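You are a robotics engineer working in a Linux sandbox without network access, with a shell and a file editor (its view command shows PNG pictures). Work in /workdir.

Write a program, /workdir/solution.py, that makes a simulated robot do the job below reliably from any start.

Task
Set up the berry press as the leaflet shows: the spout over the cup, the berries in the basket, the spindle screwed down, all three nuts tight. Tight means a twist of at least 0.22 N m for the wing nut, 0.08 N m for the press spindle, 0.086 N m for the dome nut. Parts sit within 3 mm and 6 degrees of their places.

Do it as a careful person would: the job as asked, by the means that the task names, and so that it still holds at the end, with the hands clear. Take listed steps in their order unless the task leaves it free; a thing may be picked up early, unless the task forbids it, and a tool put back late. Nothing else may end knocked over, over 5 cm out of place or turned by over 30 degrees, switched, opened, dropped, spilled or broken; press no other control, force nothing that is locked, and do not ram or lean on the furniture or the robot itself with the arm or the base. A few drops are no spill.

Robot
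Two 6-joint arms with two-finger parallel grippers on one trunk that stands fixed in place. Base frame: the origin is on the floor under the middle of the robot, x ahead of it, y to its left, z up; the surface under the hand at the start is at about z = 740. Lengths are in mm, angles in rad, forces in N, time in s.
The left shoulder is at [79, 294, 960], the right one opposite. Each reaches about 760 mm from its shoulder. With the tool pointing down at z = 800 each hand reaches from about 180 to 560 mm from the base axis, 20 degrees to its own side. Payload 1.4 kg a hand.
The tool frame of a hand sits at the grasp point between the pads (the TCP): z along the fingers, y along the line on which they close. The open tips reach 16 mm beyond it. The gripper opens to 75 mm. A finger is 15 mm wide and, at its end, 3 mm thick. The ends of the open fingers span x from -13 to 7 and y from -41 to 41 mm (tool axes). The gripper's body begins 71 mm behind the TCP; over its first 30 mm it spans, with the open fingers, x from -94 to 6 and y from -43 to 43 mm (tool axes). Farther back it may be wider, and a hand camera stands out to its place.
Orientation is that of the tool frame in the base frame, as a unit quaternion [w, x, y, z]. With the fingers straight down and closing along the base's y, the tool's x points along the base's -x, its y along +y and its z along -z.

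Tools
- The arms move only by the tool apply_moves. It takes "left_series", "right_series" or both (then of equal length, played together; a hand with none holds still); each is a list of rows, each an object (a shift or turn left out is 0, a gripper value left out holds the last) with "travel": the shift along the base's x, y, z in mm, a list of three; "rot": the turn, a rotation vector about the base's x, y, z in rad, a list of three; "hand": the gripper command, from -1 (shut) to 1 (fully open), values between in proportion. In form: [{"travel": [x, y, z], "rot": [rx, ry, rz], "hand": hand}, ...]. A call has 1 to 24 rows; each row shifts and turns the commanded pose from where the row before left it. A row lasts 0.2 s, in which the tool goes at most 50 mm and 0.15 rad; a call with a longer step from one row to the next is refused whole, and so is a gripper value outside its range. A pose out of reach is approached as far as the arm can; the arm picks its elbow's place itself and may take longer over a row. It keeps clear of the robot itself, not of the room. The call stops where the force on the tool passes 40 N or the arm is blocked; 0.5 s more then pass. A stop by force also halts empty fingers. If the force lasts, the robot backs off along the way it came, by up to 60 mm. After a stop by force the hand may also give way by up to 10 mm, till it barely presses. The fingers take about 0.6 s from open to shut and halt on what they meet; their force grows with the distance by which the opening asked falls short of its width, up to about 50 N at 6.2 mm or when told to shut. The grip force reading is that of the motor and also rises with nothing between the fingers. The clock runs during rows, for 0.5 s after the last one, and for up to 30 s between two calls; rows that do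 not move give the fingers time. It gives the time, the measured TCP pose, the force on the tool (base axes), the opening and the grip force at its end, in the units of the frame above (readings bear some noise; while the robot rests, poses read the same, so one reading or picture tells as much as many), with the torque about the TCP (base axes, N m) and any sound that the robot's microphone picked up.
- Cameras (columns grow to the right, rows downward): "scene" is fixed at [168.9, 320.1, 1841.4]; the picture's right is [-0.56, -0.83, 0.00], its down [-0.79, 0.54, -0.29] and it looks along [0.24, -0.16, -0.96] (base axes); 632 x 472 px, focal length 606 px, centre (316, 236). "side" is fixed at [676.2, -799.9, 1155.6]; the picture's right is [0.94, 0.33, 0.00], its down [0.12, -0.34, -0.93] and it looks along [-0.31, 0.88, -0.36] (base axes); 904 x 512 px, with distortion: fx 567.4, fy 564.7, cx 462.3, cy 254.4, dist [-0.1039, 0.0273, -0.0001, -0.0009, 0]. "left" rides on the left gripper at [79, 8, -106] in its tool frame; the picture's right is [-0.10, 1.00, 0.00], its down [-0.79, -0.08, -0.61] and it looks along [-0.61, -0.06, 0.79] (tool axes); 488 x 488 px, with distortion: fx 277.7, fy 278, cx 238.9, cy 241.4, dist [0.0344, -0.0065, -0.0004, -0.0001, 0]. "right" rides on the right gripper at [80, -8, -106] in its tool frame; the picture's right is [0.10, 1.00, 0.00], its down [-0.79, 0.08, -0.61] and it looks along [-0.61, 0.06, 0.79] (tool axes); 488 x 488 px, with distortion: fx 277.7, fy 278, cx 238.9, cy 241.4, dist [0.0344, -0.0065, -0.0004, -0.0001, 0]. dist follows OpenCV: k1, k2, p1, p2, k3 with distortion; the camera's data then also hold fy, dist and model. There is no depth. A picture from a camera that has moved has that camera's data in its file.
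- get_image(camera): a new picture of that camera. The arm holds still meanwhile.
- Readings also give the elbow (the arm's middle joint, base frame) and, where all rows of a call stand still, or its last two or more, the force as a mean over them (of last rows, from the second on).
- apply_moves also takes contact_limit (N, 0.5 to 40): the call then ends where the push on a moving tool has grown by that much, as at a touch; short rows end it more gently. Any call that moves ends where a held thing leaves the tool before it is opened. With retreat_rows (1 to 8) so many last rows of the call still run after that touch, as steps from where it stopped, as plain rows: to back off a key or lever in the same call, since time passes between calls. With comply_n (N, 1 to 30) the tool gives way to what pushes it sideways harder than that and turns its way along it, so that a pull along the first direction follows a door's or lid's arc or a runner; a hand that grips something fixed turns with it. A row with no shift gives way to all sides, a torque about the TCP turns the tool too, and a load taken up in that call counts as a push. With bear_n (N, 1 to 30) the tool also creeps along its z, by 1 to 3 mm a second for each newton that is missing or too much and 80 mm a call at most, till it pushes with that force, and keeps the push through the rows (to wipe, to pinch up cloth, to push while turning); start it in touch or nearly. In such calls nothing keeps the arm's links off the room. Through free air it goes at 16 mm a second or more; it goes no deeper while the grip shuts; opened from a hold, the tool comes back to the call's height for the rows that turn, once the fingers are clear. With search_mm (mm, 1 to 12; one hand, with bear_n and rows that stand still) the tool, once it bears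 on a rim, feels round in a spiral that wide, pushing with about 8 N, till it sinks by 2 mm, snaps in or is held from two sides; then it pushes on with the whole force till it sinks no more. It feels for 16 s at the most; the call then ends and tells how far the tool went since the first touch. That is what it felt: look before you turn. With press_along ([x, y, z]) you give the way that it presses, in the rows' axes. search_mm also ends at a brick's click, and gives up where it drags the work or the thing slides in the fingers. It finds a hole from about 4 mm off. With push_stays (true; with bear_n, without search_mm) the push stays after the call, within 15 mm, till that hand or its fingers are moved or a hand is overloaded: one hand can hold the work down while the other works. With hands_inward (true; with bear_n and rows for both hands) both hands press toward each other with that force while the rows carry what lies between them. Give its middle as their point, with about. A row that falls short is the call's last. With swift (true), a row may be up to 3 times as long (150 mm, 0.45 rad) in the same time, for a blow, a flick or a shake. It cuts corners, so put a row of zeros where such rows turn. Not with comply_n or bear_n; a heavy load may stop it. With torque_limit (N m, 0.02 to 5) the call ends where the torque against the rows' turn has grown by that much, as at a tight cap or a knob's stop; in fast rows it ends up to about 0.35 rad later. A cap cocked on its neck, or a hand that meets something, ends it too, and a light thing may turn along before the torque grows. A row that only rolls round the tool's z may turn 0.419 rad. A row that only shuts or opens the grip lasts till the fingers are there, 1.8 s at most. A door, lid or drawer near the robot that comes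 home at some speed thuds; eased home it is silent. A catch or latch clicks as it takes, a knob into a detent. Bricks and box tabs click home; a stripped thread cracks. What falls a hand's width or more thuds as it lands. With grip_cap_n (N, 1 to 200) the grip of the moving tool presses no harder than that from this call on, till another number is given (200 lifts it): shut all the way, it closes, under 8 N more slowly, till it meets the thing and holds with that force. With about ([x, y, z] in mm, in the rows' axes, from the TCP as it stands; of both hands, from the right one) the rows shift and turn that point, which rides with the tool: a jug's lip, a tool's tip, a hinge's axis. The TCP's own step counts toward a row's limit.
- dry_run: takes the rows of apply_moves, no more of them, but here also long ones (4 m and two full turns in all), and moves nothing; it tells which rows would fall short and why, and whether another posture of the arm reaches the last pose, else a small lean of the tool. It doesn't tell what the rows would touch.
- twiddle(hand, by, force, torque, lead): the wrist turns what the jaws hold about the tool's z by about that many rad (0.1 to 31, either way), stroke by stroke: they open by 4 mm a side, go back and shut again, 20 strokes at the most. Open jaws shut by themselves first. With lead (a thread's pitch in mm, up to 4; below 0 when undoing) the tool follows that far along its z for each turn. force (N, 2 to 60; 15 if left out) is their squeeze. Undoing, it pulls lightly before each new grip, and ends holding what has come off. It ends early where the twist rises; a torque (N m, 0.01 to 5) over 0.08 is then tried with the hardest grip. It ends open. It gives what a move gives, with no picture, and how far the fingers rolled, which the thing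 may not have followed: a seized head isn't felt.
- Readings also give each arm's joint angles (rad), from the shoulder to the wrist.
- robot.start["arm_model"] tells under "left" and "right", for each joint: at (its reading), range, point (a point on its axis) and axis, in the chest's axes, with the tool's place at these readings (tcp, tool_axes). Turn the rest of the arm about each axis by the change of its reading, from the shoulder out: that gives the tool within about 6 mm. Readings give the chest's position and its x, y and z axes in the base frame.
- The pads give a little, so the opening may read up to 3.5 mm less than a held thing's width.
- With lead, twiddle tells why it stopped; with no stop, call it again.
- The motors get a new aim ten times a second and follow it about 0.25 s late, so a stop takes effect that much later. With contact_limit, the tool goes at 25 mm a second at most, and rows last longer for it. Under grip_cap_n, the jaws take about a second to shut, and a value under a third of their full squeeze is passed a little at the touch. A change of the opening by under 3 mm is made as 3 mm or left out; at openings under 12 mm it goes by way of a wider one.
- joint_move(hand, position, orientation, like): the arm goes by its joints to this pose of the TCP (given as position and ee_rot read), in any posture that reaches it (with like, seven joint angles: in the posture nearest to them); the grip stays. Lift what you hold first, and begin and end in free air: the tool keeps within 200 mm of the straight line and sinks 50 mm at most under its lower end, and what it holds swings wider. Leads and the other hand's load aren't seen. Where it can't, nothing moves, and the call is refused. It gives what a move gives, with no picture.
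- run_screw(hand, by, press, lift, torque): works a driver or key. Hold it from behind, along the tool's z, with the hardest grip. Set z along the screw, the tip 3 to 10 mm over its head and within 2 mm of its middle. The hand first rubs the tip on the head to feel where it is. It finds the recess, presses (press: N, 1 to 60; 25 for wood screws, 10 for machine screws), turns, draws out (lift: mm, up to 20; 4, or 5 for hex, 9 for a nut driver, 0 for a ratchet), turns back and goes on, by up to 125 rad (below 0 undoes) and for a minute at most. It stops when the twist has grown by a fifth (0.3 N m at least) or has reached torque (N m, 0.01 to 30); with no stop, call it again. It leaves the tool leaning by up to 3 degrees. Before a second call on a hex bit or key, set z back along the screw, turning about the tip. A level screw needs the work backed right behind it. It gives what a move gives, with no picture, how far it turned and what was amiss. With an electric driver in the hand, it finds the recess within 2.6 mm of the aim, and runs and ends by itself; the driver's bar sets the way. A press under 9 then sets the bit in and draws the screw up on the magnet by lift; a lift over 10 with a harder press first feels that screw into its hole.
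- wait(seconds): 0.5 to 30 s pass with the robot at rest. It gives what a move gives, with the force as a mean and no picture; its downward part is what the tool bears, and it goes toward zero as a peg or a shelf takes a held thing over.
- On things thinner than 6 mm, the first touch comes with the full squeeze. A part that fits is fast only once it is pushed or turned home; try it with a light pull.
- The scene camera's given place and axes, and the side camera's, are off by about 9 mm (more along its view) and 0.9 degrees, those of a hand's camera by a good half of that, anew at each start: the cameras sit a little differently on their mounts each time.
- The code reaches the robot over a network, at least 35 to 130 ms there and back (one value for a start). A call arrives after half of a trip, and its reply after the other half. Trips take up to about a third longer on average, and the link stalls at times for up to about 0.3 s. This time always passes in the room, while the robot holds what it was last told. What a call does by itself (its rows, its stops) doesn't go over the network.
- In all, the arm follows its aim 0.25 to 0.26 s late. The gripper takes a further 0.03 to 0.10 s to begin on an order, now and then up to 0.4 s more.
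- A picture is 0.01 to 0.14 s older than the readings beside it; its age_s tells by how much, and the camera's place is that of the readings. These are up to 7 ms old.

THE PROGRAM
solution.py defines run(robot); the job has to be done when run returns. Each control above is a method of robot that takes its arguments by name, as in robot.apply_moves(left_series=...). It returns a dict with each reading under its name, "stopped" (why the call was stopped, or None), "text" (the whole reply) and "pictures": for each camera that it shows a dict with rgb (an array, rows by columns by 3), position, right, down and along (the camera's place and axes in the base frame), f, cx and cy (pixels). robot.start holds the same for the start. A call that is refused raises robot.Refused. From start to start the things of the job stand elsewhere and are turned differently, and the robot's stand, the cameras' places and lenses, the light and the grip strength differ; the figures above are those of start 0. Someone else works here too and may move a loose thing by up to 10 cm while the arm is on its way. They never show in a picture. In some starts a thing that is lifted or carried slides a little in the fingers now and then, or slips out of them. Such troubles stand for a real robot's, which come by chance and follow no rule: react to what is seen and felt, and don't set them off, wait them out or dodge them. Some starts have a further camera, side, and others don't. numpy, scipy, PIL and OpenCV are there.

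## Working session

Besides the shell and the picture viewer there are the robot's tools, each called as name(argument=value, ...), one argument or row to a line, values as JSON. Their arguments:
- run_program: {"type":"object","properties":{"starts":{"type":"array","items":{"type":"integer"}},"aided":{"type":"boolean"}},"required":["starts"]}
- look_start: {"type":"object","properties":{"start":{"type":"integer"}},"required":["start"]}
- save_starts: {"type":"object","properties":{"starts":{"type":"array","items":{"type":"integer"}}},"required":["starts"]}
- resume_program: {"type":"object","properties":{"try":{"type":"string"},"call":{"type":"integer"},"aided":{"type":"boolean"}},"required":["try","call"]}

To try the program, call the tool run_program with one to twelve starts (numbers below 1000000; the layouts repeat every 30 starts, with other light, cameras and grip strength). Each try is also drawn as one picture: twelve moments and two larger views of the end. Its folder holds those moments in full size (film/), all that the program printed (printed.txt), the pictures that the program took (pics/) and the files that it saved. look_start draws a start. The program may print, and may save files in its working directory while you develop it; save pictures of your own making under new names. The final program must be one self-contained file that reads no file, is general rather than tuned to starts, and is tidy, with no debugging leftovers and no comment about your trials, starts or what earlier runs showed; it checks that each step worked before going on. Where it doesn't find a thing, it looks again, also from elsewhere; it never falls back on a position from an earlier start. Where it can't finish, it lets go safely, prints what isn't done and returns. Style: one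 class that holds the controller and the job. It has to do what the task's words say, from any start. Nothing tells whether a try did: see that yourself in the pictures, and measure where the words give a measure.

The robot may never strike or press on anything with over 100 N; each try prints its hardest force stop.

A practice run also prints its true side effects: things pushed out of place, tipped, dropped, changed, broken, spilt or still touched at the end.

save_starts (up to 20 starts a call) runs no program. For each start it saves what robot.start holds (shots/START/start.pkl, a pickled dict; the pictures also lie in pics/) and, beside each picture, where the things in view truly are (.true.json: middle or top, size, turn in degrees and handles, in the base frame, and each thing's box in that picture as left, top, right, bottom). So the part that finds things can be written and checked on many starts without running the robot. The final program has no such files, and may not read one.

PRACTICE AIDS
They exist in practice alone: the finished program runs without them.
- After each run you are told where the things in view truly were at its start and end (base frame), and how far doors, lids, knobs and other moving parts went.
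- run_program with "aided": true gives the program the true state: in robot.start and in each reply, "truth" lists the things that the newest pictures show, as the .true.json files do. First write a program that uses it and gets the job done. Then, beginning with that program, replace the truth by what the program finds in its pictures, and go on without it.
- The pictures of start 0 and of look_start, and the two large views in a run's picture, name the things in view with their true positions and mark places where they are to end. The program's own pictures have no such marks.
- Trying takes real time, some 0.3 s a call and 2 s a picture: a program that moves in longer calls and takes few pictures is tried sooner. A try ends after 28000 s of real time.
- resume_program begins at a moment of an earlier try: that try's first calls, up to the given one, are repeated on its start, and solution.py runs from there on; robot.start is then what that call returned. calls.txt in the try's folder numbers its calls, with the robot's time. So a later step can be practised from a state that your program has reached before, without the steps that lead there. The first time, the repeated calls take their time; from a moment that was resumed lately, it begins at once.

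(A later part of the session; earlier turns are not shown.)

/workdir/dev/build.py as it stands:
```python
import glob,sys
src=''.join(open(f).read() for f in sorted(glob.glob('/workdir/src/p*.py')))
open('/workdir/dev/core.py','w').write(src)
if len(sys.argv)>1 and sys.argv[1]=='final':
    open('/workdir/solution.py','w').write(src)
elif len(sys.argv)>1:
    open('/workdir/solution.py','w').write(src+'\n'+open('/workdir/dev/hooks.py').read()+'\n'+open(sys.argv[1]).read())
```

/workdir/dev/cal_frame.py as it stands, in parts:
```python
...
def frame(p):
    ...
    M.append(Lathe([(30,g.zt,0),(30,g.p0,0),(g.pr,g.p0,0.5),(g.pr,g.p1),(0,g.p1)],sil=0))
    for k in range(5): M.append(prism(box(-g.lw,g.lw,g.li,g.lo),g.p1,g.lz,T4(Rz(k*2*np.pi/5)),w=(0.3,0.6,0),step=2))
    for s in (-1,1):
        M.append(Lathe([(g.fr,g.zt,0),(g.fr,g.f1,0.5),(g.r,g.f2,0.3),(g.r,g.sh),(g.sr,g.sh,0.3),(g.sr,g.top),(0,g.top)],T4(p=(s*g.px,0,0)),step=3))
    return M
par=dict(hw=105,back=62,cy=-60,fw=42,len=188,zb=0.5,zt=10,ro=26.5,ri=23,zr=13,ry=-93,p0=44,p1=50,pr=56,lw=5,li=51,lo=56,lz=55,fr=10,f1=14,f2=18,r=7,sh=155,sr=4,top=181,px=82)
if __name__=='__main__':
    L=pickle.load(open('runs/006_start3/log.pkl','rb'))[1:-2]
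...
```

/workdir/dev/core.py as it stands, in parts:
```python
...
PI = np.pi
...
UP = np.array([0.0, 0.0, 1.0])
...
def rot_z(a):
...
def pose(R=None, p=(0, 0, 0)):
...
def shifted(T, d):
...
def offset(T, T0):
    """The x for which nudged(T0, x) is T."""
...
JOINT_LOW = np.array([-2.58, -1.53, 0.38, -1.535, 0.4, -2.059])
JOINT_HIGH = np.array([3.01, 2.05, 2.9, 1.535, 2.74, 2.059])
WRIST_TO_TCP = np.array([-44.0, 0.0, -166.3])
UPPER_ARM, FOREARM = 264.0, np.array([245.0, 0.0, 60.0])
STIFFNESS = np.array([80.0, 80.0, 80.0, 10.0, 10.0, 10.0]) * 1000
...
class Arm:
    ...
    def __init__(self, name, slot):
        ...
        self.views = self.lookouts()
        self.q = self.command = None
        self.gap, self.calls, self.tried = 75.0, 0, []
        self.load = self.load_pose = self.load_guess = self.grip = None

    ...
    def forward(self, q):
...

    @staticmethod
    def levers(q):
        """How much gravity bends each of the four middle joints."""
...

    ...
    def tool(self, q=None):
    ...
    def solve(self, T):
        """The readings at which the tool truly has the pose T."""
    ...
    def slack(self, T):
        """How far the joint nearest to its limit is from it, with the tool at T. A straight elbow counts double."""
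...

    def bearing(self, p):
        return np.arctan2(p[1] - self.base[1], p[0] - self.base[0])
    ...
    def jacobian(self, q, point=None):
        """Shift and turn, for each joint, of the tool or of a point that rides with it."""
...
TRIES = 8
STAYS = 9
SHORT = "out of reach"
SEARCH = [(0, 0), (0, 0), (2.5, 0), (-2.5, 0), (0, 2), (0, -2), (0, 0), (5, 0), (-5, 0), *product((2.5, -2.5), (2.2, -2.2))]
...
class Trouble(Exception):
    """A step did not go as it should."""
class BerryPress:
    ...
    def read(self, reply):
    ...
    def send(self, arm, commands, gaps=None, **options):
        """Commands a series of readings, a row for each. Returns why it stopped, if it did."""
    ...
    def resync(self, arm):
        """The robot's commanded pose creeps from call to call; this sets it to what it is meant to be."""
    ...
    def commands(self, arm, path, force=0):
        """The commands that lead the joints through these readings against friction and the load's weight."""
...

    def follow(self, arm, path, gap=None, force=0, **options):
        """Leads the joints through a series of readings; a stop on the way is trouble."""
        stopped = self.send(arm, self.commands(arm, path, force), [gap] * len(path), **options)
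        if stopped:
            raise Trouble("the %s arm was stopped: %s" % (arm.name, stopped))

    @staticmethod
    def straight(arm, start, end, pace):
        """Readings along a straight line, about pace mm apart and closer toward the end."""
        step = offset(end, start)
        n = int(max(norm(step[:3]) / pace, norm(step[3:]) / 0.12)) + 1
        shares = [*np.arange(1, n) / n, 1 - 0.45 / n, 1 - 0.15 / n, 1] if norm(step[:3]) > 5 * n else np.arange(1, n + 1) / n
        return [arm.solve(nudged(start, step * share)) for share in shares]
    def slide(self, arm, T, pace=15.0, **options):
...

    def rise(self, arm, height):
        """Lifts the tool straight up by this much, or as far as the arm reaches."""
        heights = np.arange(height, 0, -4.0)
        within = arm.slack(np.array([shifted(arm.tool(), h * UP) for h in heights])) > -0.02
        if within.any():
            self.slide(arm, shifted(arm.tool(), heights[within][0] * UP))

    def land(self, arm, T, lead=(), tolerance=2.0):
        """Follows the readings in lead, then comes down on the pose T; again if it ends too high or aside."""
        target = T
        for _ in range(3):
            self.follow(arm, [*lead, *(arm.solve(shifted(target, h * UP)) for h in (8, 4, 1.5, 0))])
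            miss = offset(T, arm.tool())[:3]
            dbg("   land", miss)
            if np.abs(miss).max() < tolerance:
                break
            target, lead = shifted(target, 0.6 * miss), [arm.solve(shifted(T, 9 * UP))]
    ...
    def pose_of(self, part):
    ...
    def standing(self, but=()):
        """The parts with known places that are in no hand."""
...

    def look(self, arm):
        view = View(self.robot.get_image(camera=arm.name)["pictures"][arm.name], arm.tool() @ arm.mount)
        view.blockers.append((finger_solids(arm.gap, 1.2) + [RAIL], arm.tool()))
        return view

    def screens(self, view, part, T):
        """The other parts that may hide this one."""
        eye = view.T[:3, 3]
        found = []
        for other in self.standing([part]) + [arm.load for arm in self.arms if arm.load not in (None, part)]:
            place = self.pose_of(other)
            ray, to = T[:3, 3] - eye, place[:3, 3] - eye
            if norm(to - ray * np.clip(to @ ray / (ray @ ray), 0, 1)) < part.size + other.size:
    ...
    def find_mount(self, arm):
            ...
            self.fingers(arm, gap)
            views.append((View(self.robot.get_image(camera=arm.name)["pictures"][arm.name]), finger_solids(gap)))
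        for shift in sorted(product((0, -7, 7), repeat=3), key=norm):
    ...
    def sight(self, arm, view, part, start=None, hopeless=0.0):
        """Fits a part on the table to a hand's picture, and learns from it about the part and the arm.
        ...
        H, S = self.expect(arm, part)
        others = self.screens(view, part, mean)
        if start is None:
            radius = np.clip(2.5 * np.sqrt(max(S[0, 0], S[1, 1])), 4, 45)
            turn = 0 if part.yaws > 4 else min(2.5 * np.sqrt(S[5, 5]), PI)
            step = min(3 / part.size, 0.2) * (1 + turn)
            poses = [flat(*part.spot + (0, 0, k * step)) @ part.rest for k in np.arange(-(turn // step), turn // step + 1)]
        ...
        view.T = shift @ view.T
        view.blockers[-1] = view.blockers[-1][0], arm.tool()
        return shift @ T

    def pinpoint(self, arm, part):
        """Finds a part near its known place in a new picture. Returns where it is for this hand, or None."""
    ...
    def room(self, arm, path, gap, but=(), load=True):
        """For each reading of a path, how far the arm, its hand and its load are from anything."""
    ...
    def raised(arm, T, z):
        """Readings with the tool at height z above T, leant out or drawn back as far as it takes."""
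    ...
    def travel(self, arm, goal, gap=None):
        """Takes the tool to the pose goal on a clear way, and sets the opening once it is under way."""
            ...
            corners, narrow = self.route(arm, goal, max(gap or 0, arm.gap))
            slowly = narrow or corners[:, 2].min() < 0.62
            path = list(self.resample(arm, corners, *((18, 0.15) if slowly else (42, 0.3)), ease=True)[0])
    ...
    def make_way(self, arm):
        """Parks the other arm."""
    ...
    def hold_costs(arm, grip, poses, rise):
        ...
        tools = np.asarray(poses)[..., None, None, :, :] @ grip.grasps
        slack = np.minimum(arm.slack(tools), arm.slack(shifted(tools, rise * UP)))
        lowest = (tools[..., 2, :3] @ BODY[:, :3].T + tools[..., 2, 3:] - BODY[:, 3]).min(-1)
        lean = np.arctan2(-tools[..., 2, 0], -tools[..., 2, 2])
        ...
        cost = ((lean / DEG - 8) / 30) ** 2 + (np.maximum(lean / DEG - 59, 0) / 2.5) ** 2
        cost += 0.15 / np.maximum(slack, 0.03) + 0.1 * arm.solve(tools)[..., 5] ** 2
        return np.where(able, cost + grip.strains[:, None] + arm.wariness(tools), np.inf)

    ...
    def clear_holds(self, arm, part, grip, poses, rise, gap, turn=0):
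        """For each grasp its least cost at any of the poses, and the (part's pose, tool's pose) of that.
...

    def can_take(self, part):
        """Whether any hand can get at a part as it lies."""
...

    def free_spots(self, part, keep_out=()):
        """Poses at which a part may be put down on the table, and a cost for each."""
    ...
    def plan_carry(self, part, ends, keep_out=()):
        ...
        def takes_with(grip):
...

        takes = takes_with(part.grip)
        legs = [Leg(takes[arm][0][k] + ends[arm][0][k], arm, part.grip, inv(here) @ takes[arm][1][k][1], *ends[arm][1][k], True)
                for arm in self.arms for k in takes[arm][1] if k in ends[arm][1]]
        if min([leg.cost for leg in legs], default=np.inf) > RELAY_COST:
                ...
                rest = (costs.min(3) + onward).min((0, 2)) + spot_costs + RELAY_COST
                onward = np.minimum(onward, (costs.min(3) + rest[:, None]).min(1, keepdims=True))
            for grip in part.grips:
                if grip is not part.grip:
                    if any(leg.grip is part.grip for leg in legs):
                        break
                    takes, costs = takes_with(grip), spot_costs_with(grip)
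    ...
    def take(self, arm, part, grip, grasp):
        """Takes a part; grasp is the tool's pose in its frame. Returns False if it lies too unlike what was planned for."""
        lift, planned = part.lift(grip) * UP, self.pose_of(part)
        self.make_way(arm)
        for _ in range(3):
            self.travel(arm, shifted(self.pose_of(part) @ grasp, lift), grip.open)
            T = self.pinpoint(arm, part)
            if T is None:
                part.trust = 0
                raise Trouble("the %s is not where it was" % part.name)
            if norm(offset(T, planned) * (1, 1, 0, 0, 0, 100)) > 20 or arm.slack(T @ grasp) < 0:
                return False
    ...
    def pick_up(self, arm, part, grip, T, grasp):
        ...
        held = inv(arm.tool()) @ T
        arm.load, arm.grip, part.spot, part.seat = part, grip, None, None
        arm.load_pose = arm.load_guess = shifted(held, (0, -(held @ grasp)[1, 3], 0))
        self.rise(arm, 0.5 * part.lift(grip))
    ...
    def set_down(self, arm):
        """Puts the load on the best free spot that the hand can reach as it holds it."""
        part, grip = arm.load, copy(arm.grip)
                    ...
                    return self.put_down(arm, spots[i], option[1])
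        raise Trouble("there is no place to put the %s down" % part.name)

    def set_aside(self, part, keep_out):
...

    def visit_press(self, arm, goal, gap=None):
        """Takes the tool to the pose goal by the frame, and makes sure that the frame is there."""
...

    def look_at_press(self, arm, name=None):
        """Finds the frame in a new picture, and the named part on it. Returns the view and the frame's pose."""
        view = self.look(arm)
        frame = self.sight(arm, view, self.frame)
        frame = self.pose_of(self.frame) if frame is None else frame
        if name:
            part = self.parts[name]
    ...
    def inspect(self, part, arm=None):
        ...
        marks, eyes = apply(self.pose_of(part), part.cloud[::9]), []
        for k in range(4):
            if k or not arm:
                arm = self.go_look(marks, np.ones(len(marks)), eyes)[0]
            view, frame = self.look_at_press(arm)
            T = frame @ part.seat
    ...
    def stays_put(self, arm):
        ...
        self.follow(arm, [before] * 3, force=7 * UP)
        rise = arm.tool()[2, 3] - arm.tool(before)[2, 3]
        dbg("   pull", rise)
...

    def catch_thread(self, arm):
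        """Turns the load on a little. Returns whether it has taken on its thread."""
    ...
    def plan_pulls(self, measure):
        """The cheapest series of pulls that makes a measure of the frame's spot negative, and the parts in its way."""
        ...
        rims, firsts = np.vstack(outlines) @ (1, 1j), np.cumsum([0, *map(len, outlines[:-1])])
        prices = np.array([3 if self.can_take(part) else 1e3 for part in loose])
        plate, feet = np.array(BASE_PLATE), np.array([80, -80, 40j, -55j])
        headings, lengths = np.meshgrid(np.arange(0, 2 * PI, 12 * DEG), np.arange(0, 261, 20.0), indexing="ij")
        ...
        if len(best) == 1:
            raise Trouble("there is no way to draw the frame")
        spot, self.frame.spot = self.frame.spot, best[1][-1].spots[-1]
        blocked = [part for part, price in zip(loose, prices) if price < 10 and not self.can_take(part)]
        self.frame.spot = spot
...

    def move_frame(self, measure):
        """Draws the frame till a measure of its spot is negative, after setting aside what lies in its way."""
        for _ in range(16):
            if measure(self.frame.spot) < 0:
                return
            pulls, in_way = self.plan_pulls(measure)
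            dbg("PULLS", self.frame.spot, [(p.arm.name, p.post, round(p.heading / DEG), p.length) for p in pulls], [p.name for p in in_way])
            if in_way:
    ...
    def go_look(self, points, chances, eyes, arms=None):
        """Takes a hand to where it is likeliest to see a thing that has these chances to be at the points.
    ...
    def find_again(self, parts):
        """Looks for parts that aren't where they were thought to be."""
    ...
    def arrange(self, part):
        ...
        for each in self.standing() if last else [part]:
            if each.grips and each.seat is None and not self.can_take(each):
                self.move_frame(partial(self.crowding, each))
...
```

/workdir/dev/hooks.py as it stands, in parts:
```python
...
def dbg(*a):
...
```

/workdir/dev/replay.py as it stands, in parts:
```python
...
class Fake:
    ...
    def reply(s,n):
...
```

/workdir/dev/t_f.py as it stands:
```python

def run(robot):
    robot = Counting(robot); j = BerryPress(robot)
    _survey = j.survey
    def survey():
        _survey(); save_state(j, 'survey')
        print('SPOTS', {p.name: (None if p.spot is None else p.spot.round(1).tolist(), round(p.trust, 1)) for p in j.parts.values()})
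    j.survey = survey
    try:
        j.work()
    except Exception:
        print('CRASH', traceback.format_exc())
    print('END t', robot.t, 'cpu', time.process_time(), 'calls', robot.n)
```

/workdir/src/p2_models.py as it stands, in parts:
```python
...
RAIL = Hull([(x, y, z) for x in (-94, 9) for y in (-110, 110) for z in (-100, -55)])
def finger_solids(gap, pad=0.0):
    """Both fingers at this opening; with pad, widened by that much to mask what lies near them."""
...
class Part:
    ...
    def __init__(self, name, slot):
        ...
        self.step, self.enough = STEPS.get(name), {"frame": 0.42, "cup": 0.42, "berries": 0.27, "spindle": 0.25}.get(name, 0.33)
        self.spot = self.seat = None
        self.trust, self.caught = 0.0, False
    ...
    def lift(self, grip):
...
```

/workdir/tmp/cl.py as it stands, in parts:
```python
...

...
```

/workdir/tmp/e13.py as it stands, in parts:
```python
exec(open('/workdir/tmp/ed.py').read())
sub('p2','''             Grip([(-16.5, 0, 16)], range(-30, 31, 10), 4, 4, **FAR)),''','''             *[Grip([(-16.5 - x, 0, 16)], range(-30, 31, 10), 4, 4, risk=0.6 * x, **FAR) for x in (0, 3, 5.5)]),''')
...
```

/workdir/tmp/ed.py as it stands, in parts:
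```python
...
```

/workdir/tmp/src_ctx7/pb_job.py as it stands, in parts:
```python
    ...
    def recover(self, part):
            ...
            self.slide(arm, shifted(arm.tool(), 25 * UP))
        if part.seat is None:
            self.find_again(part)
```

```bash
cd /workdir && python3 tmp/t64.py | head -64 | cut -c1-140; python3 tmp/t66.py | cut -c1-190
```

```text
3 yoke 52.0 049_start106 4 [5.17 1.95 0.12] [9.99 7.79 8.16] 0.00 0
4 yoke 35.0 049_start110 5 [  5.63 -11.37   9.  ] [9.97 7.77 8.4 ] 0.00 4
6 yoke 42.0 049_start103 3 [2.67 1.45 5.45] [8.14 9.71 8.3 ] 0.00 1
19 yoke 35.0 /048_start91 13 [1.4  6.09 0.31] [4.55 5.16 4.11] 0.67 2
21 yoke 48.0 049_start109 1 [1.55 0.12 3.72] [1.28 2.29 1.36] 0.74 0
27 yoke 35.0 /048_start95 2 [-0.83  1.71  4.82] [3.26 1.86 4.2 ] 0.66 1
31 yoke 42.0 049_start108 13 [24.72 -2.38 -3.61] [1.65 1.55 1.67] 0.58 6
32 yoke 42.0 /048_start87 1 [-0.27 -1.27  2.46] [1.83 1.57 1.98] 0.73 1
35 yoke 25.0 /048_start89 2 [1.95 1.26 0.76] [2.25 3.03 5.55] 0.61 0
43 cup 35.0 049_start103 1 [ 0.09 -0.39  0.75] [1.84 2.67 1.68] 0.73 0
51 yoke 25.0 /048_start88 1 [ 0.46 -0.83  0.63] [1.78 2.35 1.37] 0.77 0
52 yoke 35.0 /048_start97 1 [-0.58 -0.19  0.61] [0.83 1.44 1.42] 0.71 2
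67 yoke 15.0 049_start105 1 [0.28 0.39 1.08] [1.16 1.77 1.33] 0.61 0
71 yoke 15.0 /048_start84 1 [0.35 1.3  0.88] [1.83 1.11 1.5 ] 0.54 0
76 cup 25.0 049_start109 1 [0.63 0.12 2.16] [1.12 0.79 0.46] 0.67 0
78 cup 25.0 049_start107 1 [ 1.68 -1.26  0.74] [0.86 0.67 0.42] 0.60 0
78 yoke 15.0 048_start100 1 [-0.17 -1.02  0.97] [1.72 1.09 1.52] 0.62 0
81 yoke 15.0 049_start113 1 [-0.85  2.14  1.09] [1.38 1.08 1.2 ] 0.68 0
83 cup 25.0 /048_start86 13 [-1.9   0.94  2.89] [0.58 0.87 0.38] 0.63 0
84 pan 35.0 049_start112 1 [-0.02  0.7   0.94] [0.31 0.14 0.36] 0.68 0
84 cup 15.0 /048_start97 13 [-0.96  1.07  1.6 ] [0.37 0.43 0.37] 0.66 0
84 cup 15.0 048_start100 2 [0.23 2.45 3.45] [0.48 0.42 0.4 ] 0.67 0
84 yoke 15.0 049_start107 1 [0.47 0.48 1.81] [1.49 1.12 1.06] 0.67 0
85 pan 35.0 049_start111 1 [0.06 0.05 0.82] [0.14 0.29 0.3 ] 0.75 0
86 cup 15.0 /048_start87 2 [1.02 0.07 1.02] [0.49 0.43 0.36] 0.62 0
87 cup 15.0 049_start108 1 [ 0.75 -0.61  1.66] [0.37 0.44 0.38] 0.66 0
88 cup 15.0 /048_start97 13 [-0.96 -0.44  1.38] [0.41 0.42 0.39] 0.73 0
89 yoke 15.0 049_start111 1 [ 0.04 -0.12  0.85] [1.05 1.19 0.84] 0.77 0
90 cup 15.0 049_start111 1 [ 0.9  -1.11  0.8 ] [0.38 0.44 0.38] 0.75 1
92 yoke 15.0 /048_start99 1 [1.05 1.35 0.69] [1.2  1.11 0.88] 0.67 0
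96 cup -0.0 /048_start85 1 [ 0.18 -0.86  0.3 ] [0.28 0.28 0.35] 0.66 0
97 yoke 15.0 /048_start91 13 [-2.59  2.32  0.21] [1.42 0.97 0.85] 0.64 1
97 yoke 15.0 049_start102 4 [ 1.39 -0.15  0.87] [1.31 1.08 0.86] 0.70 0
99 cup -0.0 /048_start95 1 [ 0.17 -0.6   0.01] [0.28 0.25 0.31] 0.76 0
102 cup -0.0 /048_start88 1 [ 0.56 -0.8  -0.18] [0.17 0.3  0.32] 0.69 0
106 cup 15.0 /048_start86 13 [-1.48 -0.09  3.94] [0.23 0.41 0.29] 0.58 0
107 yoke 15.0 049_start104 1 [-0.12 -0.65  0.06] [1.47 0.96 0.88] 0.61 0
108 yoke 15.0 /048_start86 1 [-0.09  2.27  1.3 ] [0.56 0.41 1.03] 0.54 0
111 yoke 35.0 049_start112 1 [ 0.85 -0.53  1.35] [0.57 0.55 0.66] 0.57 0
116 pan 35.0 049_start104 1 [-0.34  0.04  1.  ] [0.34 0.16 0.31] 0.73 0
117 cup -0.0 /048_start86 1 [ 0.14 -1.09  2.16] [0.16 0.29 0.31] 0.63 0
122 pan 35.0 049_start102 1 [ 0.32 -0.39  0.42] [0.29 0.14 0.3 ] 0.74 0
123 pan 35.0 /048_start89 1 [0.06 0.19 0.41] [0.28 0.11 0.25] 0.69 0
124 pan 25.0 049_start107 1 [ 0.48 -0.73  1.49] [0.33 0.18 0.6 ] 0.74 0
129 cup 15.0 049_start102 1 [ 0.85 -0.55  1.48] [0.2  0.27 0.37] 0.62 0
129 pan 25.0 048_start100 1 [0.35 0.91 0.51] [0.2  0.22 0.55] 0.76 0
131 cup 15.0 /048_start99 1 [ 1.79 -1.54 -0.7 ] [0.23 0.19 0.37] 0.71 0
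133 plate 42.0 /048_start89 4 [1.05 3.31 6.5 ] [0.18 0.1  0.19] 0.36 1
135 pan 25.0 049_start105 1 [0.84 0.33 0.92] [0.21 0.12 0.45] 0.73 0
138 pan 25.0 049_start110 3 [-0.37 -1.71 -1.47] [0.25 0.33 0.6 ] 0.74 0
138 cup 15.0 049_start112 1 [0.14 0.13 1.28] [0.18 0.23 0.35] 0.66 0
140 cup 15.0 /048_start91 1 [ 0.66 -1.06  2.31] [0.24 0.21 0.39] 0.60 0
141 cup 15.0 049_start110 1 [1.6  0.24 1.96] [0.22 0.24 0.38] 0.62 1
142 cup 15.0 049_start106 1 [ 0.15 -2.71 -1.05] [0.24 0.24 0.38] 0.68 0
144 plate 35.0 049_start111 1 [ 1.04  0.14 -0.11] [0.22 0.19 0.26] 0.63 0
149 cup 15.0 049_start105 1 [ 0.63 -1.59  0.89] [0.23 0.21 0.35] 0.71 0
149 cup 15.0 049_start104 2 [0.87 1.12 1.82] [0.24 0.26 0.36] 0.60 0
150 yoke 52.0 /048_start85 2 [-0.65  0.86  0.4 ] [0.49 0.82 0.41] 0.55 0
152 cup 15.0 048_start101 1 [-1.86 -0.4   3.33] [0.26 0.26 0.39] 0.63 0
156 cup 15.0 049_start113 1 [ 0.81 -1.6  -1.22] [0.24 0.24 0.38] 0.70 0
222
0 0.4 15 err mean -0.130 min -0.338 max 0.070 force 5 8
0.4 0.45 9 err mean -0.058 min -0.385 max 0.094 force 6 8
0.45 0.5 7 err mean -0.009 min -0.063 max 0.072 force 9 26
0.5 0.55 18 err mean 0.014 min -0.039 max 0.068 force 6 14
0.55 0.6 28 err mean 0.008 min -0.038 max 0.046 force 5 11
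0.6 0.7 61 err mean 0.013 min -0.023 max 0.043 force 6 13
0.7 0.9 356 err mean 0.002 min -0.039 max 0.051 force 5 14
0.9 3 6602 err mean 0.000 min -0.046 max 0.121 force 4 35
049_start111 119 stopped in row 2 (left hand): the arm was blocked; the commanded pose is no q3 plan min 1.06 end 1.06 meas 1.07 2 [ 4. -7. 40.]
049_start111 420 stopped in row 7 (left hand): the arm was blocked; the commanded pose is no q3 plan min 0.39 end 0.39 meas 0.56 9 [13.  5.  0.]
049_start111 433 stopped in row 5 (left hand): the force on the tool passed its limit at 40  q3 plan min 0.41 end 0.41 meas 0.59 5 [-4.  1. 23.]
049_start111 436 stopped in row 4 (left hand): the force on the tool passed its limit at 40  q3 plan min 0.44 end 0.44 meas 0.60 5 [-1. -0. 30.]
049_start111 439 stopped in row 5 (left hand): the force on the tool passed its limit at 40  q3 plan min 0.51 end 0.51 meas 0.60 5 [-2.  1. 38.]
049_start111 442 stopped in row 5 (left hand): the force on the tool passed its limit at 40  q3 plan min 0.48 end 0.48 meas 0.61 5 [ 1. -1. 40.]
049_start111 455 stopped in row 20 (left hand): the arm was blocked; the commanded pose is n q3 plan min 0.55 end 0.55 meas 0.33 20 [  92.   21. -121.]
049_start111 460 stopped in row 2 (left hand): the arm was blocked; the commanded pose is no q3 plan min 0.38 end 0.38 meas -0.00 2 [-19.   7. -27.]
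049_start111 461 stopped in row 1 (left hand): the arm was blocked; the commanded pose is no q3 plan min 0.49 end 0.49 meas 0.00 1 [0. 0. 0.]
049_start111 462 stopped in row 2 (left hand): the arm was blocked; the commanded pose is no q3 plan min 0.46 end 0.46 meas -0.00 5 [ 2. -1. 40.]
049_start111 473 stopped in row 2 (left hand): the arm was blocked (hand on something outsid q3 plan min 0.38 end 0.38 meas 0.10 2 [-10.   5. -23.]
049_start111 475 stopped in row 3 (left hand): the arm was blocked (hand on something outsid q3 plan min 0.38 end 0.38 meas 0.10 3 [-12.   5. -13.]
049_start111 477 stopped in row 2 (left hand): the arm was blocked; the commanded pose is no q3 plan min 0.38 end 0.38 meas 0.15 2 [ 2. -2. -6.]
049_start111 479 stopped in row 4 (left hand): the arm was blocked; the commanded pose is no q3 plan min 0.38 end 0.38 meas 0.08 4 [ 1.  0. 28.]
049_start111 481 stopped in row 2 (left hand): the arm was blocked (hand on something outsid q3 plan min 0.39 end 0.39 meas 0.11 2 [ -6.   2. -15.]
049_start111 486 stopped in row 4 (left hand): the arm was blocked; the commanded pose is no q3 plan min 0.42 end 1.01 meas 0.05 24 [-78. 187. 221.]
049_start111 495 stopped in row 5 (left hand): the arm was blocked; the commanded pose is no q3 plan min 0.41 end 1.07 meas 0.12 24 [-96. 210. 193.]
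049_start111 513 stopped in row 2 (left hand): the arm was blocked; the commanded pose is no q3 plan min 0.39 end 0.39 meas 0.08 2 [-1. -0. -9.]
049_start111 514 stopped in row 1 (left hand): the arm was blocked; the commanded pose is no q3 plan min 0.41 end 0.41 meas 0.05 1 [0. 0. 0.]
049_start111 515 stopped in row 3 (left hand): the arm was blocked (hand on something outsid q3 plan min 0.38 end 0.38 meas 0.09 3 [-6.  3.  2.]
049_start111 517 stopped in row 2 (left hand): the arm was blocked (hand on something outsid q3 plan min 0.38 end 0.38 meas 0.13 2 [ 5. -3. -3.]
049_start111 518 stopped in row 1 (left hand): the arm was blocked; the commanded pose is no q3 plan min 0.38 end 0.38 meas 0.11 1 [-6.  3. -9.]
049_start111 523 stopped in row 6 (left hand): the arm was blocked; the commanded pose is no q3 plan min 0.41 end 1.03 meas 0.07 24 [-77. 195. 223.]
049_start112 227 stopped in row 10 (right hand): the arm was blocked (hand on something outs q3 plan min 0.45 end 0.47 meas 0.50 10 [ -2.  -2. -39.]
```

```bash
cd /workdir && cat > tmp/e1.py <<'EOF'
exec(open('/workdir/tmp/ed.py').read())
# 1: pull test
between('p8','        rise = arm.tool()[2, 3] - arm.tool(before)[2, 3]','    def catch_thread','''        rise, give = arm.tool()[2, 3] - arm.tool(before)[2, 3], (arm.jacobian(before)[2] ** 2 / STIFFNESS).sum()
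        dbg("   pull %.1f %.2f" % (rise, rise / give))
        stays = rise < 1.9 * give
        if stays:
            self.follow(arm, [before] * 3)
        return stays

''')
sub('p5','STAYS = 9\n','POOR_SIGHT, GOOD_SIGHT = 60, 115\nAWKWARD = 8\n')
# 2: vantage
sub('p4','''        self.q = self.command = None
''','''        self.q = self.command = self.picture = None
        self.bias = pose()
''')
sub('p4','''    def bearing(self, p):''','''    def view(self, tool):
        """The camera's newest picture, as if taken with the tool at this pose."""
        view = View(self.picture, tool @ self.mount)
        view.blockers.append((finger_solids(self.gap, 1.2) + [RAIL], tool))
        return view

    def bearing(self, p):''')
between('p5','    def look(self, arm):','    def screens','''    def look(self, arm):
        arm.picture = self.robot.get_image(camera=arm.name)["pictures"][arm.name]
        return arm.view(arm.tool())

    def outlook(self, arm, tool):
        """How much of the frame's edges the hand's camera has in view with the tool at this pose."""
        others = [(part.solids, self.pose_of(part)) for part in self.standing([self.frame])]
        if arm.load:
            others.append((arm.load.solids, tool @ arm.load_pose))
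        return arm.view(tool).samples(self.frame.solids, self.pose_of(self.frame), others)[3].sum()

''')
sub('p5','''            views.append((View(self.robot.get_image(camera=arm.name)["pictures"][arm.name]), finger_solids(gap)))''','''            views.append((self.look(arm), finger_solids(gap)))''')
sub('p5','''        view.blockers[-1] = view.blockers[-1][0], arm.tool()
        return shift @ T''','''        view.blockers[-1] = view.blockers[-1][0], arm.tool()
        if part is self.frame:
            arm.bias = shift @ T @ inv(self.pose_of(part))
        return shift @ T''')
sub('p5','''        others = self.screens(view, part, mean)
        if start is None:''','''        others = self.screens(view, part, mean)
        if part is self.frame and view.samples(part.solids, mean, others)[3].sum() < POOR_SIGHT:
            dbg("   poor sight")
            return None
        if start is None:''')
between('p7','    def visit_press','    def look_at_press','''    def vantage(self, arm, goal):
        """A pose of the tool near goal, and turned like it, from which the frame is seen past the load."""
        best = self.outlook(arm, goal), goal
        for distance, height in product((35, 60, 85, 110), (0, 25)):
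            if best[0] > GOOD_SIGHT or not arm.load and best[0] > 1.3 * POOR_SIGHT:
                break
            for heading in np.arange(12) * PI / 6:
                T = shifted(goal, rot_z(heading) @ (distance, 0, height))
                if arm.slack(T) > 0.1 and self.room(arm, [arm.solve(T)], arm.gap)[0] > 8:
                    best = max(best, (self.outlook(arm, T) - distance / 4, T), key=lambda option: option[0])
        dbg("   vantage %.0f %.0f" % (self.outlook(arm, goal), best[0]), offset(best[1], goal)[:3])
        return best[1]

    def visit_press(self, arm, goal, gap=None):
        """Takes the tool to the pose goal by the frame, and makes sure on the way where the frame is."""
        goal = inv(self.pose_of(self.frame)) @ goal
        for again in (False, True):
            if again:
                self.find_again([self.frame])
            self.make_way(arm)
            self.travel(arm, self.vantage(arm, self.pose_of(self.frame) @ goal), gap)
            if self.sight(arm, self.look(arm), self.frame, hopeless=0.25) is not None:
                break
        goal = arm.bias @ self.pose_of(self.frame) @ goal
        if norm(offset(goal, arm.tool())[:3]) > 25:
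            self.travel(arm, goal)

''')
sub('p7','''        frame = self.sight(arm, view, self.frame)
        frame = self.pose_of(self.frame) if frame is None else frame
''','''        self.sight(arm, view, self.frame)
        frame = arm.bias @ self.pose_of(self.frame)
''')
sub('p7','''        for k in range(4):
            if k or not arm:
                arm = self.go_look(marks, np.ones(len(marks)), eyes)[0]
            view, frame''','''        for k in range(5):
            if k or not arm:
                arm = self.go_look(marks, np.ones(len(marks)), eyes)[0]
            if self.outlook(arm, arm.tool()) < 1.3 * POOR_SIGHT:
                continue
            view, frame''')
EOF
python3 tmp/e1.py; grep -n "def offset" -A8 src/p1*.py; grep -n "def shifted" -A6 src/p1*.py; cat tmp/dry.py; python3 tmp/t65.py 049_start111 115 121 | cut -c1-260
```

```text
90:def offset(T, T0):
91-    """The x for which nudged(T0, x) is T."""
92-    return np.concatenate([T[:3, 3] - T0[:3, 3], rot_log(T[:3, :3] @ T0[:3, :3].T)])
93-
94-
95-def turned(T, centre, vector):
96-    R = rot_exp(vector)
97-    return pose(R @ T[:3, :3], centre + R @ (T[:3, 3] - centre))
98-
79:def shifted(T, d):
80-    T = T.copy()
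81-    T[..., :3, 3] += d
82-    return T
83-
84-
85-def nudged(T, x):
import sys,pickle,time; sys.path.insert(0,'/workdir/dev'); sys.path.insert(0,'/workdir/tmp')
import os; os.makedirs('/workdir/tmp/w',exist_ok=True); os.chdir('/workdir/tmp/w')
out=sys.stdout
exec(open('/workdir/dev/core.py').read()); exec(open('/workdir/dev/hooks.py').read()); sys.stdout=out
from lay import truth
class Fake:
    def __init__(s,st): s.start=pickle.load(open('/workdir/shots/%d/start.pkl'%st,'rb')); s.n=0; s.t=0
def world(st):
    j=BerryPress(Fake(st))
    for k,s in truth_spots(truth(st)).items(): j.parts[k].spot=s
    j.area=np.vstack([p.footprint(j.pose_of(p)) for p in j.standing()])
    return j
115 apply left 18 [-129.8 -429.6 -128.1] t 246.0 [336.9, -259.3, 833.6] [ 1.1   1.05  0.97  0.39  1.52 -0.01] gap 37.9 [-0.6, -0.9, -0.2] [0.05, 0.03, -0.01] 
116 joint left  [ 336.2 -257.6  821.8] t 246.8 [336.5, -259.0, 831.6] [ 1.1   1.05  0.97  0.39  1.52 -0.01] gap 37.9 [-0.6, 1.4, -0.1] [0.02, 0.01, 0.02] 
117 get_image left
118 apply left 11 [ -6.2  -0.9 -45.5] t 249.8 [332.8, -263.3, 796.5] [ 1.1   1.08  1.07  0.22  1.49 -0.05] gap 37.9 [-0.5, 1.0, 2.2] [0.07, 0.08, 0.04] 
119 apply left 2 [ 4.1 -7.3 40.4] t 251.3 [332.6, -261.7, 799.0] [ 1.1   1.08  1.07  0.24  1.49 -0.05] gap 37.9 [-0.4, 0.4, 0.0] [0.01, 0.02, -0.01] stopped in row 2 (left hand): the arm was blocked; the commanded pose 
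120 joint left  [ 332.6 -261.7  799. ] t 252.1 [332.4, -261.9, 799.0] [ 1.1   1.08  1.07  0.24  1.49 -0.05] gap 37.9 [0.5, -1.5, 0.3] [0.01, 0.03, -0.01] 
121 apply left 2 [-0.2 -0.2  0. ] t 253.2 [332.1, -261.9, 798.9] [ 1.1   1.08  1.07  0.24  1.49 -0.05] gap 53.9 [-0.2, 0.1, 1.9] [-0.02, 0.01, 0.01] 
```

```bash
cd /workdir && cat > tmp/e2.py <<'EOF'
exec(open('/workdir/tmp/ed.py').read())
sub('p5','POOR_SIGHT, GOOD_SIGHT = 60, 115\nAWKWARD = 8\n','POOR_SIGHT, FAIR_SIGHT, GOOD_SIGHT = 60, 78, 115\nAWKWARD = 8\n')
sub('p7','1.3 * POOR_SIGHT','FAIR_SIGHT',0)
sub('p6','''        slack = np.minimum(arm.slack(tools), arm.slack(shifted(tools, rise * UP)))
        lowest''','''        both = np.array([tools, shifted(tools, rise * UP)])
        slack, q = arm.slack(both).min(0), arm.solve(both)
        lowest''')
sub('p6','''        cost += 0.15 / np.maximum(slack, 0.03) + 0.1 * arm.solve(tools)[..., 5] ** 2
''','''        cost += 0.15 / np.maximum(slack, 0.03) + 0.1 * q[0, ..., 5] ** 2 + 50 * np.maximum(BENT - q[..., 2].min(0), 0)
''')
sub('p6','corners[:, 2].min() < 0.62','corners[:, 2].min() < BENT')
sub('p4','WRIST_TO_TCP =','BENT = 0.63  # With the elbow straighter than this, the arm is hard to control.\nWRIST_TO_TCP =')
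between('p6','    def can_take','    def free_spots','''    def take_cost(self, part):
        """The least cost at which any hand gets at a part as it lies; infinite if none does."""
        return min((self.clear_holds(arm, part, grip, [self.pose_of(part)], part.lift(grip), grip.open)[0].min()
                    for grip in part.grips for arm in self.arms), default=np.inf)

''')
sub('p6','''        takes = takes_with(part.grip)
        legs''','''        takes = takes_with(part.grip)
        handy = min(least.min() for least, _ in takes.values()) < AWKWARD
        legs''')
sub('p6','''                    if any(leg.grip is part.grip for leg in legs):
''','''                    if handy and legs:
''')
sub('p6','''costs.min(3) + rest[:, None]
                for i, spot''','''costs.min(3) + rest[:, None]
                totals += 2 * (grip is not part.grip)
                for i, spot''')
sub('p9','''        prices = np.array([3 if self.can_take(part) else 1e3 for part in loose])
''','''        efforts = np.array([self.take_cost(part) for part in loose])
        prices = np.clip(efforts - 3, 3, 1e3)
''')
sub('p9','''            raise Trouble("there is no way to draw the frame")
''','''            return [], []
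''')
sub('p9','''[part for part, price in zip(loose, prices) if price < 10 and not self.can_take(part)]''','''[part for part, effort in zip(loose, efforts) if self.take_cost(part) > max(effort + 1, AWKWARD)]''')
between('p9','    def move_frame','            dbg("PULLS"','''    def move_frame(self, measure):
        """Draws the frame till a measure of its spot is negative, if there is a way; what lies in that is set aside."""
        for _ in range(16):
            pulls, in_way = self.plan_pulls(measure) if measure(self.frame.spot) > 0 else ([], [])
            if not pulls:
                return
''')
sub('pb','not self.can_take(each)','self.take_cost(each) > AWKWARD')
# take: replan when the reach has got worse
sub('p7','''        lift, planned = part.lift(grip) * UP, self.pose_of(part)
''','''        lift, planned = part.lift(grip) * UP, self.pose_of(part)

        def slack(T):
            return arm.slack(np.array([T @ grasp, shifted(T @ grasp, lift)])).min()

''')
sub('p7','or arm.slack(T @ grasp) < 0:','or slack(T) < min(0.6 * slack(planned), 0.09):')
# rise
between('p5','    def rise(','    def land','''    def rise(self, arm, height):
        """Lifts the tool straight up by this much, or as far as the arm reaches with ease."""
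        poses = np.array([shifted(arm.tool(), h * UP) for h in np.arange(height, 0, -4.0)])
        within = poses[arm.slack(poses) > np.clip(arm.slack(arm.tool()) - 0.06, -0.02, 0.05)] if len(poses) else poses
        if len(within):
            self.slide(arm, within[0])

''')
# blocked
between('p5','    def follow(','    @staticmethod\n    def straight','''    def follow(self, arm, path, gap=None, force=0, **options):
        """Leads the joints through a series of readings. Friction may hold them up once; any other stop is trouble."""
        for again in (False, True):
            stopped = self.send(arm, self.commands(arm, path, force), [gap] * len(path), **options)
            if not stopped:
                return
            if again or STUCK not in stopped:
                raise Trouble("the %s arm was stopped: %s" % (arm.name, stopped))
            self.resync(arm)
            path = path[norm(np.array(path) - arm.q, axis=1).argmin():]

''')
sub('p5','SHORT = "out of reach"','SHORT, STUCK = "out of reach", "the arm was blocked;"')
# flipped elbow
sub('p6','''        for _ in range(3):
            corners, narrow = self.route''','''        for _ in range(3):
            if self.reply[arm.name + "_joint angles"][3] < JOINT_LOW[2]:
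                dbg("   UNLOCK", self.reply[arm.name + "_joint angles"])
                arm.command = arm.forward(self.raised(arm, arm.tool(), arm.tool()[2, 3] + 50))
                self.resync(arm)
            corners, narrow = self.route''')
# set_down falls back on where the part came from
sub('p7','''        arm.load, arm.grip, part.spot, part.seat = part, grip, None, None
''','''        if part.seat is None:
            part.origin = T
        arm.load, arm.grip, part.spot, part.seat = part, grip, None, None
''')
sub('p7','''        raise Trouble("there is no place to put the %s down" % part.name)
''','''        tools = part.origin @ grip.grasps[0]
        self.put_down(arm, part.origin, tools[arm.slack(tools).argmax()])
''')
sub('p7','''        """Puts the load on the best free spot that the hand can reach as it holds it."""''','''        """Puts the load on the best free spot that the hand can reach as it holds it, or else back where it lay."""''')
sub('p2','self.spot = self.seat = None','self.spot = self.seat = self.origin = None')
EOF
python3 tmp/e2.py && grep -n "can_take" src/*.py; python3 dev/build.py dev/t_f.py; python3 - <<'EOF'
import pickle
exec(open('/workdir/tmp/cl.py').read())
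for c in calls('049_start111'):
    if c[0] in (119,473): print(c[3]['stopped'])
EOF
(python3 tmp/plansim.py "range(0,15)" > tmp/ps1.txt 2>&1 & python3 tmp/plansim.py "range(15,30)" > tmp/ps2.txt 2>&1; wait); cat tmp/ps1.txt tmp/ps2.txt
```

```text
stopped in row 2 (left hand): the arm was blocked; the commanded pose is now the measured one
stopped in row 2 (left hand): the arm was blocked (hand on something outside); the commanded pose is now the measured one
0 16s cup:l15 @15 pan:l-0 @-0 disc:l15 @15 basket:l15 @15 berries:l15 @15 plate:l15 @15 PULL140 yoke:r15 > yoke:l15 @15 wing 1:l15 @15 Sl220 wing 2:r48 @48 Sl210 spindle:r15 > spindle:l-25 @57 Sl220 handle:l15 @15 dome:r52 @52 Sl210
1 17s cup:l15 @15 pan:l-0 @-0 disc:l15 @15 basket:l15 @15 berries:l15 @15 plate:l15 @15 PULL120 PULL40 yoke:l35 @35 wing 1:l57L > wing 1:l15 @15 Sl220 wing 2:l15 @15 Sl220 spindle:l42 > spindle:l-36 @46 Sl220 handle:l25 @25 dome:l48 @48 Sl220
2 16s cup:l-0 @-0 pan:l15 @15 disc:l42 @42 basket:l15 @15 berries:l15 @15 plate:r25 @25 yoke:r35 @35 wing 1:l15 @15 Sl230 wing 2:l15 @15 Sl210 spindle:r0 > spindle:r-25 @57 Sl210 handle:r35 @35 dome:l25 @25 Sl230
3 17s cup:l15 @15 pan:l15 @15 disc:l15 @15 basket:l15 @15 berries:l15 @15 plate:r15 @15 PULL40 yoke:r25 @25 wing 1:r25 @25 Sl220 wing 2:l35 @35 Sl230 spindle:r48L > spindle:r-25 @57 Sl220 handle:l42 @42 dome:r25 @25 Sl210
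4 20s cup:l15 @15 pan:l35 @35 disc:l25 @25 basket:l25 @25 berries:l25 @25 plate:l25 @25 PULL140 PULL140 yoke:r52 > yoke:l15 @15 wing 1:l15 @15 Sl220 wing 2:l15 @15 Sl230 spindle:l52 @-30 Sl220 handle:r15 > handle:l15 @15 dome:l25 @25 Sl210
5 21s cup:l-0 @-0 pan:l15 @15 PULL80 disc:l-0 @-0 basket:l15 @15 berries:l15 @15 plate:l48 @48 PULL60 yoke:r42 @42 wing 1:r42 @42 Sl220 wing 2:r15 > wing 2:l15 @15 Sl230 spindle:l-25 (tight 6) @57 Sl210 handle:l15 @15 dome:r42 @42 Sl200
6 19s cup:l35 @35 pan:l25 @25 disc:l35 @35 basket:l25 @25 berries:l25 @25 plate:l25 @25 PULL140 PULL100 yoke:r25L > yoke:l15 @15 wing 1:r42 @42 Sl220 wing 2:l35 @35 Sl220 spindle:l15 > spindle:l48 @-34 Sl220 handle:r52 @52 dome:l15 @15 Sl220
7 18s cup:l15 @15 pan:l15 @15 disc:l15 @15 basket:l15 @15 berries:l15 @15 plate:l15 @15 PULL120 yoke:r42 @42 wing 1:r15 > wing 1:l15 @15 Sl230 wing 2:l48 @48 Sl230 spindle:r57L > spindle:r-25 @57 Sl200 handle:r48 @48 dome:l48 @48 Sl200
8 16s cup:l25 @25 pan:l15 @15 disc:l15 @15 basket:l35 @35 berries:l15 @15 plate:r25 @25 PULL140 yoke:r48 @48 wing 1:r25 @25 Sl220 wing 2:r52 @52 Sl220 spindle:l48L > spindle:l-36 @46 Sl230 handle:r42 @42 dome:l42 @42 Sl170
9 20s cup:l15 @15 pan:l-0 @-0 disc:l15 @15 basket:l15 @15 berries:l15 @15 plate:r57L > plate:l15 @15 PULL140 PULL40 yoke:r25 > yoke:l15 @15 wing 1:l15 @15 Sl220 wing 2:r35 @35 Sl220 spindle:l48 (tight 10) @-34 Sl220 handle:r42 @42 dome:l25 @25 Sl220
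10 36s yoke:r15 > handle:r25 > PULL140 PULL140 cup:l-0 > cup:r15 @15 pan:l15 > pan:r25 @25 disc:r25 @25 basket:l15 > basket:r15 @15 berries:l-0 > berries:r15 @15 plate:r15 @15 yoke:r15 @15 wing 1:r15 @15 Sr220 wing 2:r15 @15 Sr230 spindle:l15 > spindle:r48 @-34 Sr210 handle:r25 @25 dome:r15 @15 Sr220
11 20s cup:l15 @15 pan:l-12 @-12 disc:r25 @25 basket:l35 @35 berries:l35 @35 plate:r35 @35 PULL140 PULL140 PULL40 yoke:r48L > yoke:l25 @25 wing 1:l15 @15 Sl220 wing 2:r42 @42 Sl220 spindle:l-36 @46 Sl220 handle:l48 @48 dome:r48 @48 Sl220
12 21s cup:l15 @15 pan:l35 @35 disc:l35 @35 basket:l35 @35 berries:l35 @35 plate:r48 @48 PULL140 PULL140 PULL140 yoke:r52 > yoke:l15 @15 wing 1:l15 @15 Sl220 wing 2:r15 > wing 2:l15 @15 Sl230 spindle:l15 > spindle:l-25 @57 Sl220 handle:l25 @25 dome:r15 > dome:l15 @15 Sl220
13 17s cup:l35 @35 pan:l15 @15 disc:l15 @15 basket:l25 @25 berries:l25 @25 plate:r35 @35 PULL140 PULL60 yoke:r48 @48 wing 1:r35 @35 Sl230 wing 2:l15 @15 Sl230 spindle:r-25 @57 Sl210 handle:r52 @52 dome:l25 @25 Sl230
14 17s cup:l15 @15 pan:l35 @35 disc:l25 @25 basket:l42 @42 berries:l25 @25 plate:l25 @25 PULL140 PULL120 yoke:r52 > yoke:l15 @15 wing 1:l52 @52 Sl220 wing 2:l25 @25 Sl220 spindle:r15 > spindle:l-36 @46 Sl220 handle:r42 > handle:l15 @15 dome:l35 @35 Sl220
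15 16s cup:l15 @15 pan:l15 @15 disc:l25 @25 basket:l15 @15 berries:l25 @25 plate:r15 @15 PULL100 yoke:r57L > yoke:l15 @15 wing 1:l42 @42 Sl220 wing 2:l15 @15 Sl220 spindle:r-25 @57 Sl220 handle:r35 @35 dome:r35 @35 Sl220
16 15s cup:l15 @15 pan:l15 @15 disc:l15 @15 basket:l25 @25 berries:l25 @25 plate:r25 @25 PULL140 PULL60 yoke:r35 > yoke:l15 @15 wing 1:r35 @35 Sl230 wing 2:l15 @15 Sl220 spindle:r-36 @46 Sl220 handle:r35 @35 dome:r35 @35 Sl220
17 16s cup:l35 @35 pan:r25 @25 disc:l15 @15 basket:l25 @25 berries:l25 @25 plate:r25 @25 PULL140 PULL80 yoke:r48 > yoke:l15 @15 wing 1:r48 @48 Sl220 wing 2:r35 @35 Sl220 spindle:r-36 @46 Sl220 handle:r35 @35 dome:r35 @35 Sl220
18 22s cup:l15 @15 pan:l15 @15 disc:l15 @15 basket:l15 @15 berries:l15 @15 plate:l15 @15 PULL140 PULL60 PULL120 yoke:r25 > yoke:l15 @15 wing 1:l25 @25 Sl220 wing 2:r15 > wing 2:l15 @15 Sl230 spindle:l40L > spindle:l48 @-34 Sl220 handle:r15 > handle:l15 @15 dome:l52 @52 Sl220
19 12s cup:l25 @25 pan:l-0 @-0 disc:l15 @15 basket:l15 @15 berries:l15 @15 plate:l25 @25 yoke:r48 @48 wing 1:r25 @25 Sl220 wing 2:l15 @15 Sl230 spindle:r-36 @46 Sl220 handle:r25 @25 dome:r35 @35 Sl210
20 22s cup:l15 @15 pan:l25 @25 disc:l15 @15 basket:l15 @15 berries:l25 @25 plate:r25 @25 PULL140 PULL80 yoke:r48L > yoke:l15 @15 wing 1:l35 @35 Sl220 wing 2:l15 @15 Sl220 spindle:l48 > spindle:r15 > spindle:l-36 @46 Sl220 handle:r48 @48 dome:r48 @48 Sl210
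21 21s cup:l15 @15 pan:l35 @35 disc:l15 @15 basket:l15 @15 berries:l25 @25 plate:l35 @35 PULL140 yoke:l15 @15 wing 1:r42L > wing 1:l15 @15 Sl220 wing 2:r15 > wing 2:l15 @15 Sl220 spindle:l40L > spindle:l42 @-40 Sl220 handle:r25 > handle:l15 @15 dome:l52 @52 Sl220
22 21s cup:r25 @25 pan:r42 @42 dome:r15 > PULL140 PULL140 PULL80 disc:r35 @35 basket:l42 @42 berries:l48 @48 plate:r15 @15 yoke:r48 @48 wing 1:r15 @15 Sr210 wing 2:r-0 @-0 Sr220 spindle:r-25 @57 Sr220 handle:r15 @15 dome:r15 @15 Sr210
23 17s cup:l15 @15 pan:l25 @25 disc:l15 @15 basket:l15 @15 berries:l15 @15 plate:l15 @15 PULL140 PULL60 yoke:r25 > yoke:l15 @15 wing 1:r42 @42 Sl230 wing 2:r52 @52 Sl220 spindle:r48L > spindle:r-25 @57 Sl220 handle:r52 @52 dome:l15 @15 Sl220
24 21s cup:l15 @15 pan:l25 @25 disc:l25 @25 basket:l35 @35 berries:l25 @25 plate:l25 @25 PULL100 PULL140 PULL60 yoke:r40L > yoke:l15 @15 wing 1:l15 @15 Sl230 wing 2:r15 > wing 2:l15 @15 Sl220 spindle:r15 > spindle:l-25 @57 Sl210 handle:l35 @35 dome:r15 > dome:l15 @15 Sl230
25 20s cup:l35 @35 pan:l15 @15 disc:l25 @25 basket:l25 @25 berries:l35 @35 plate:l35 @35 PULL140 PULL140 yoke:l52 @52 wing 1:l15 @15 Sl210 wing 2:l15 @15 Sl230 spindle:r40L > spindle:l0 > spindle:l-36 @46 Sl220 handle:l15 @15 dome:l15 @15 Sl230
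26 18s cup:l25 @25 pan:l25 @25 disc:l15 @15 basket:l15 @15 berries:l15 @15 plate:l15 @15 PULL140 yoke:l15 @15 wing 1:l15 @15 Sl210 wing 2:r15 > wing 2:l15 @15 Sl230 spindle:r42 > spindle:l-25 @57 Sl210 handle:r25 > handle:l15 @15 dome:l15 @15 Sl230
27 26s cup:l15 @15 pan:l-0 @-0 disc:l15 @15 basket:l15 @15 berries:l15 @15 plate:r25 @25 PULL60 yoke:r42 @42 wing 1:r48L (tight 5) > wing 1:l15 @15 Sl220 wing 2:l-0 @-0 Sl230 spindle:r0 > spindle:r-36 @46 Sl220 handle:l25 @25 dome:r35 @35 Sl210
28 16s cup:l-0 @-0 pan:l15 @15 disc:l15 @15 basket:l15 @15 berries:l15 @15 plate:r15 @15 PULL80 yoke:r25 @25 wing 1:r42 @42 Sl230 wing 2:r15 @15 Sr230 spindle:r15 > spindle:r-36 @46 Sl150 handle:r25 @25 dome:r25 @25 Sl150
29 28s cup:l25 @25 pan:l15 > pan:l35 @35 disc:l42 @42 basket:l42 @42 berries:l42 @42 plate:r42 @42 PULL140 PULL140 PULL120 yoke:r40L > yoke:l15 @15 wing 1:l15 @15 Sl220 wing 2:r35 @35 Sl220 spindle:l57L > spindle:l-0 > spindle:l42 @-40 Sl230 handle:r48 @48 dome:r48 @48 Sl190
```

```bash
cd /workdir && python3 dev/build.py dev/t_f.py && python3 tmp/names.py; cp -r src tmp/src_ctx13a
```

```text
undefined set()
self attrs set()
```

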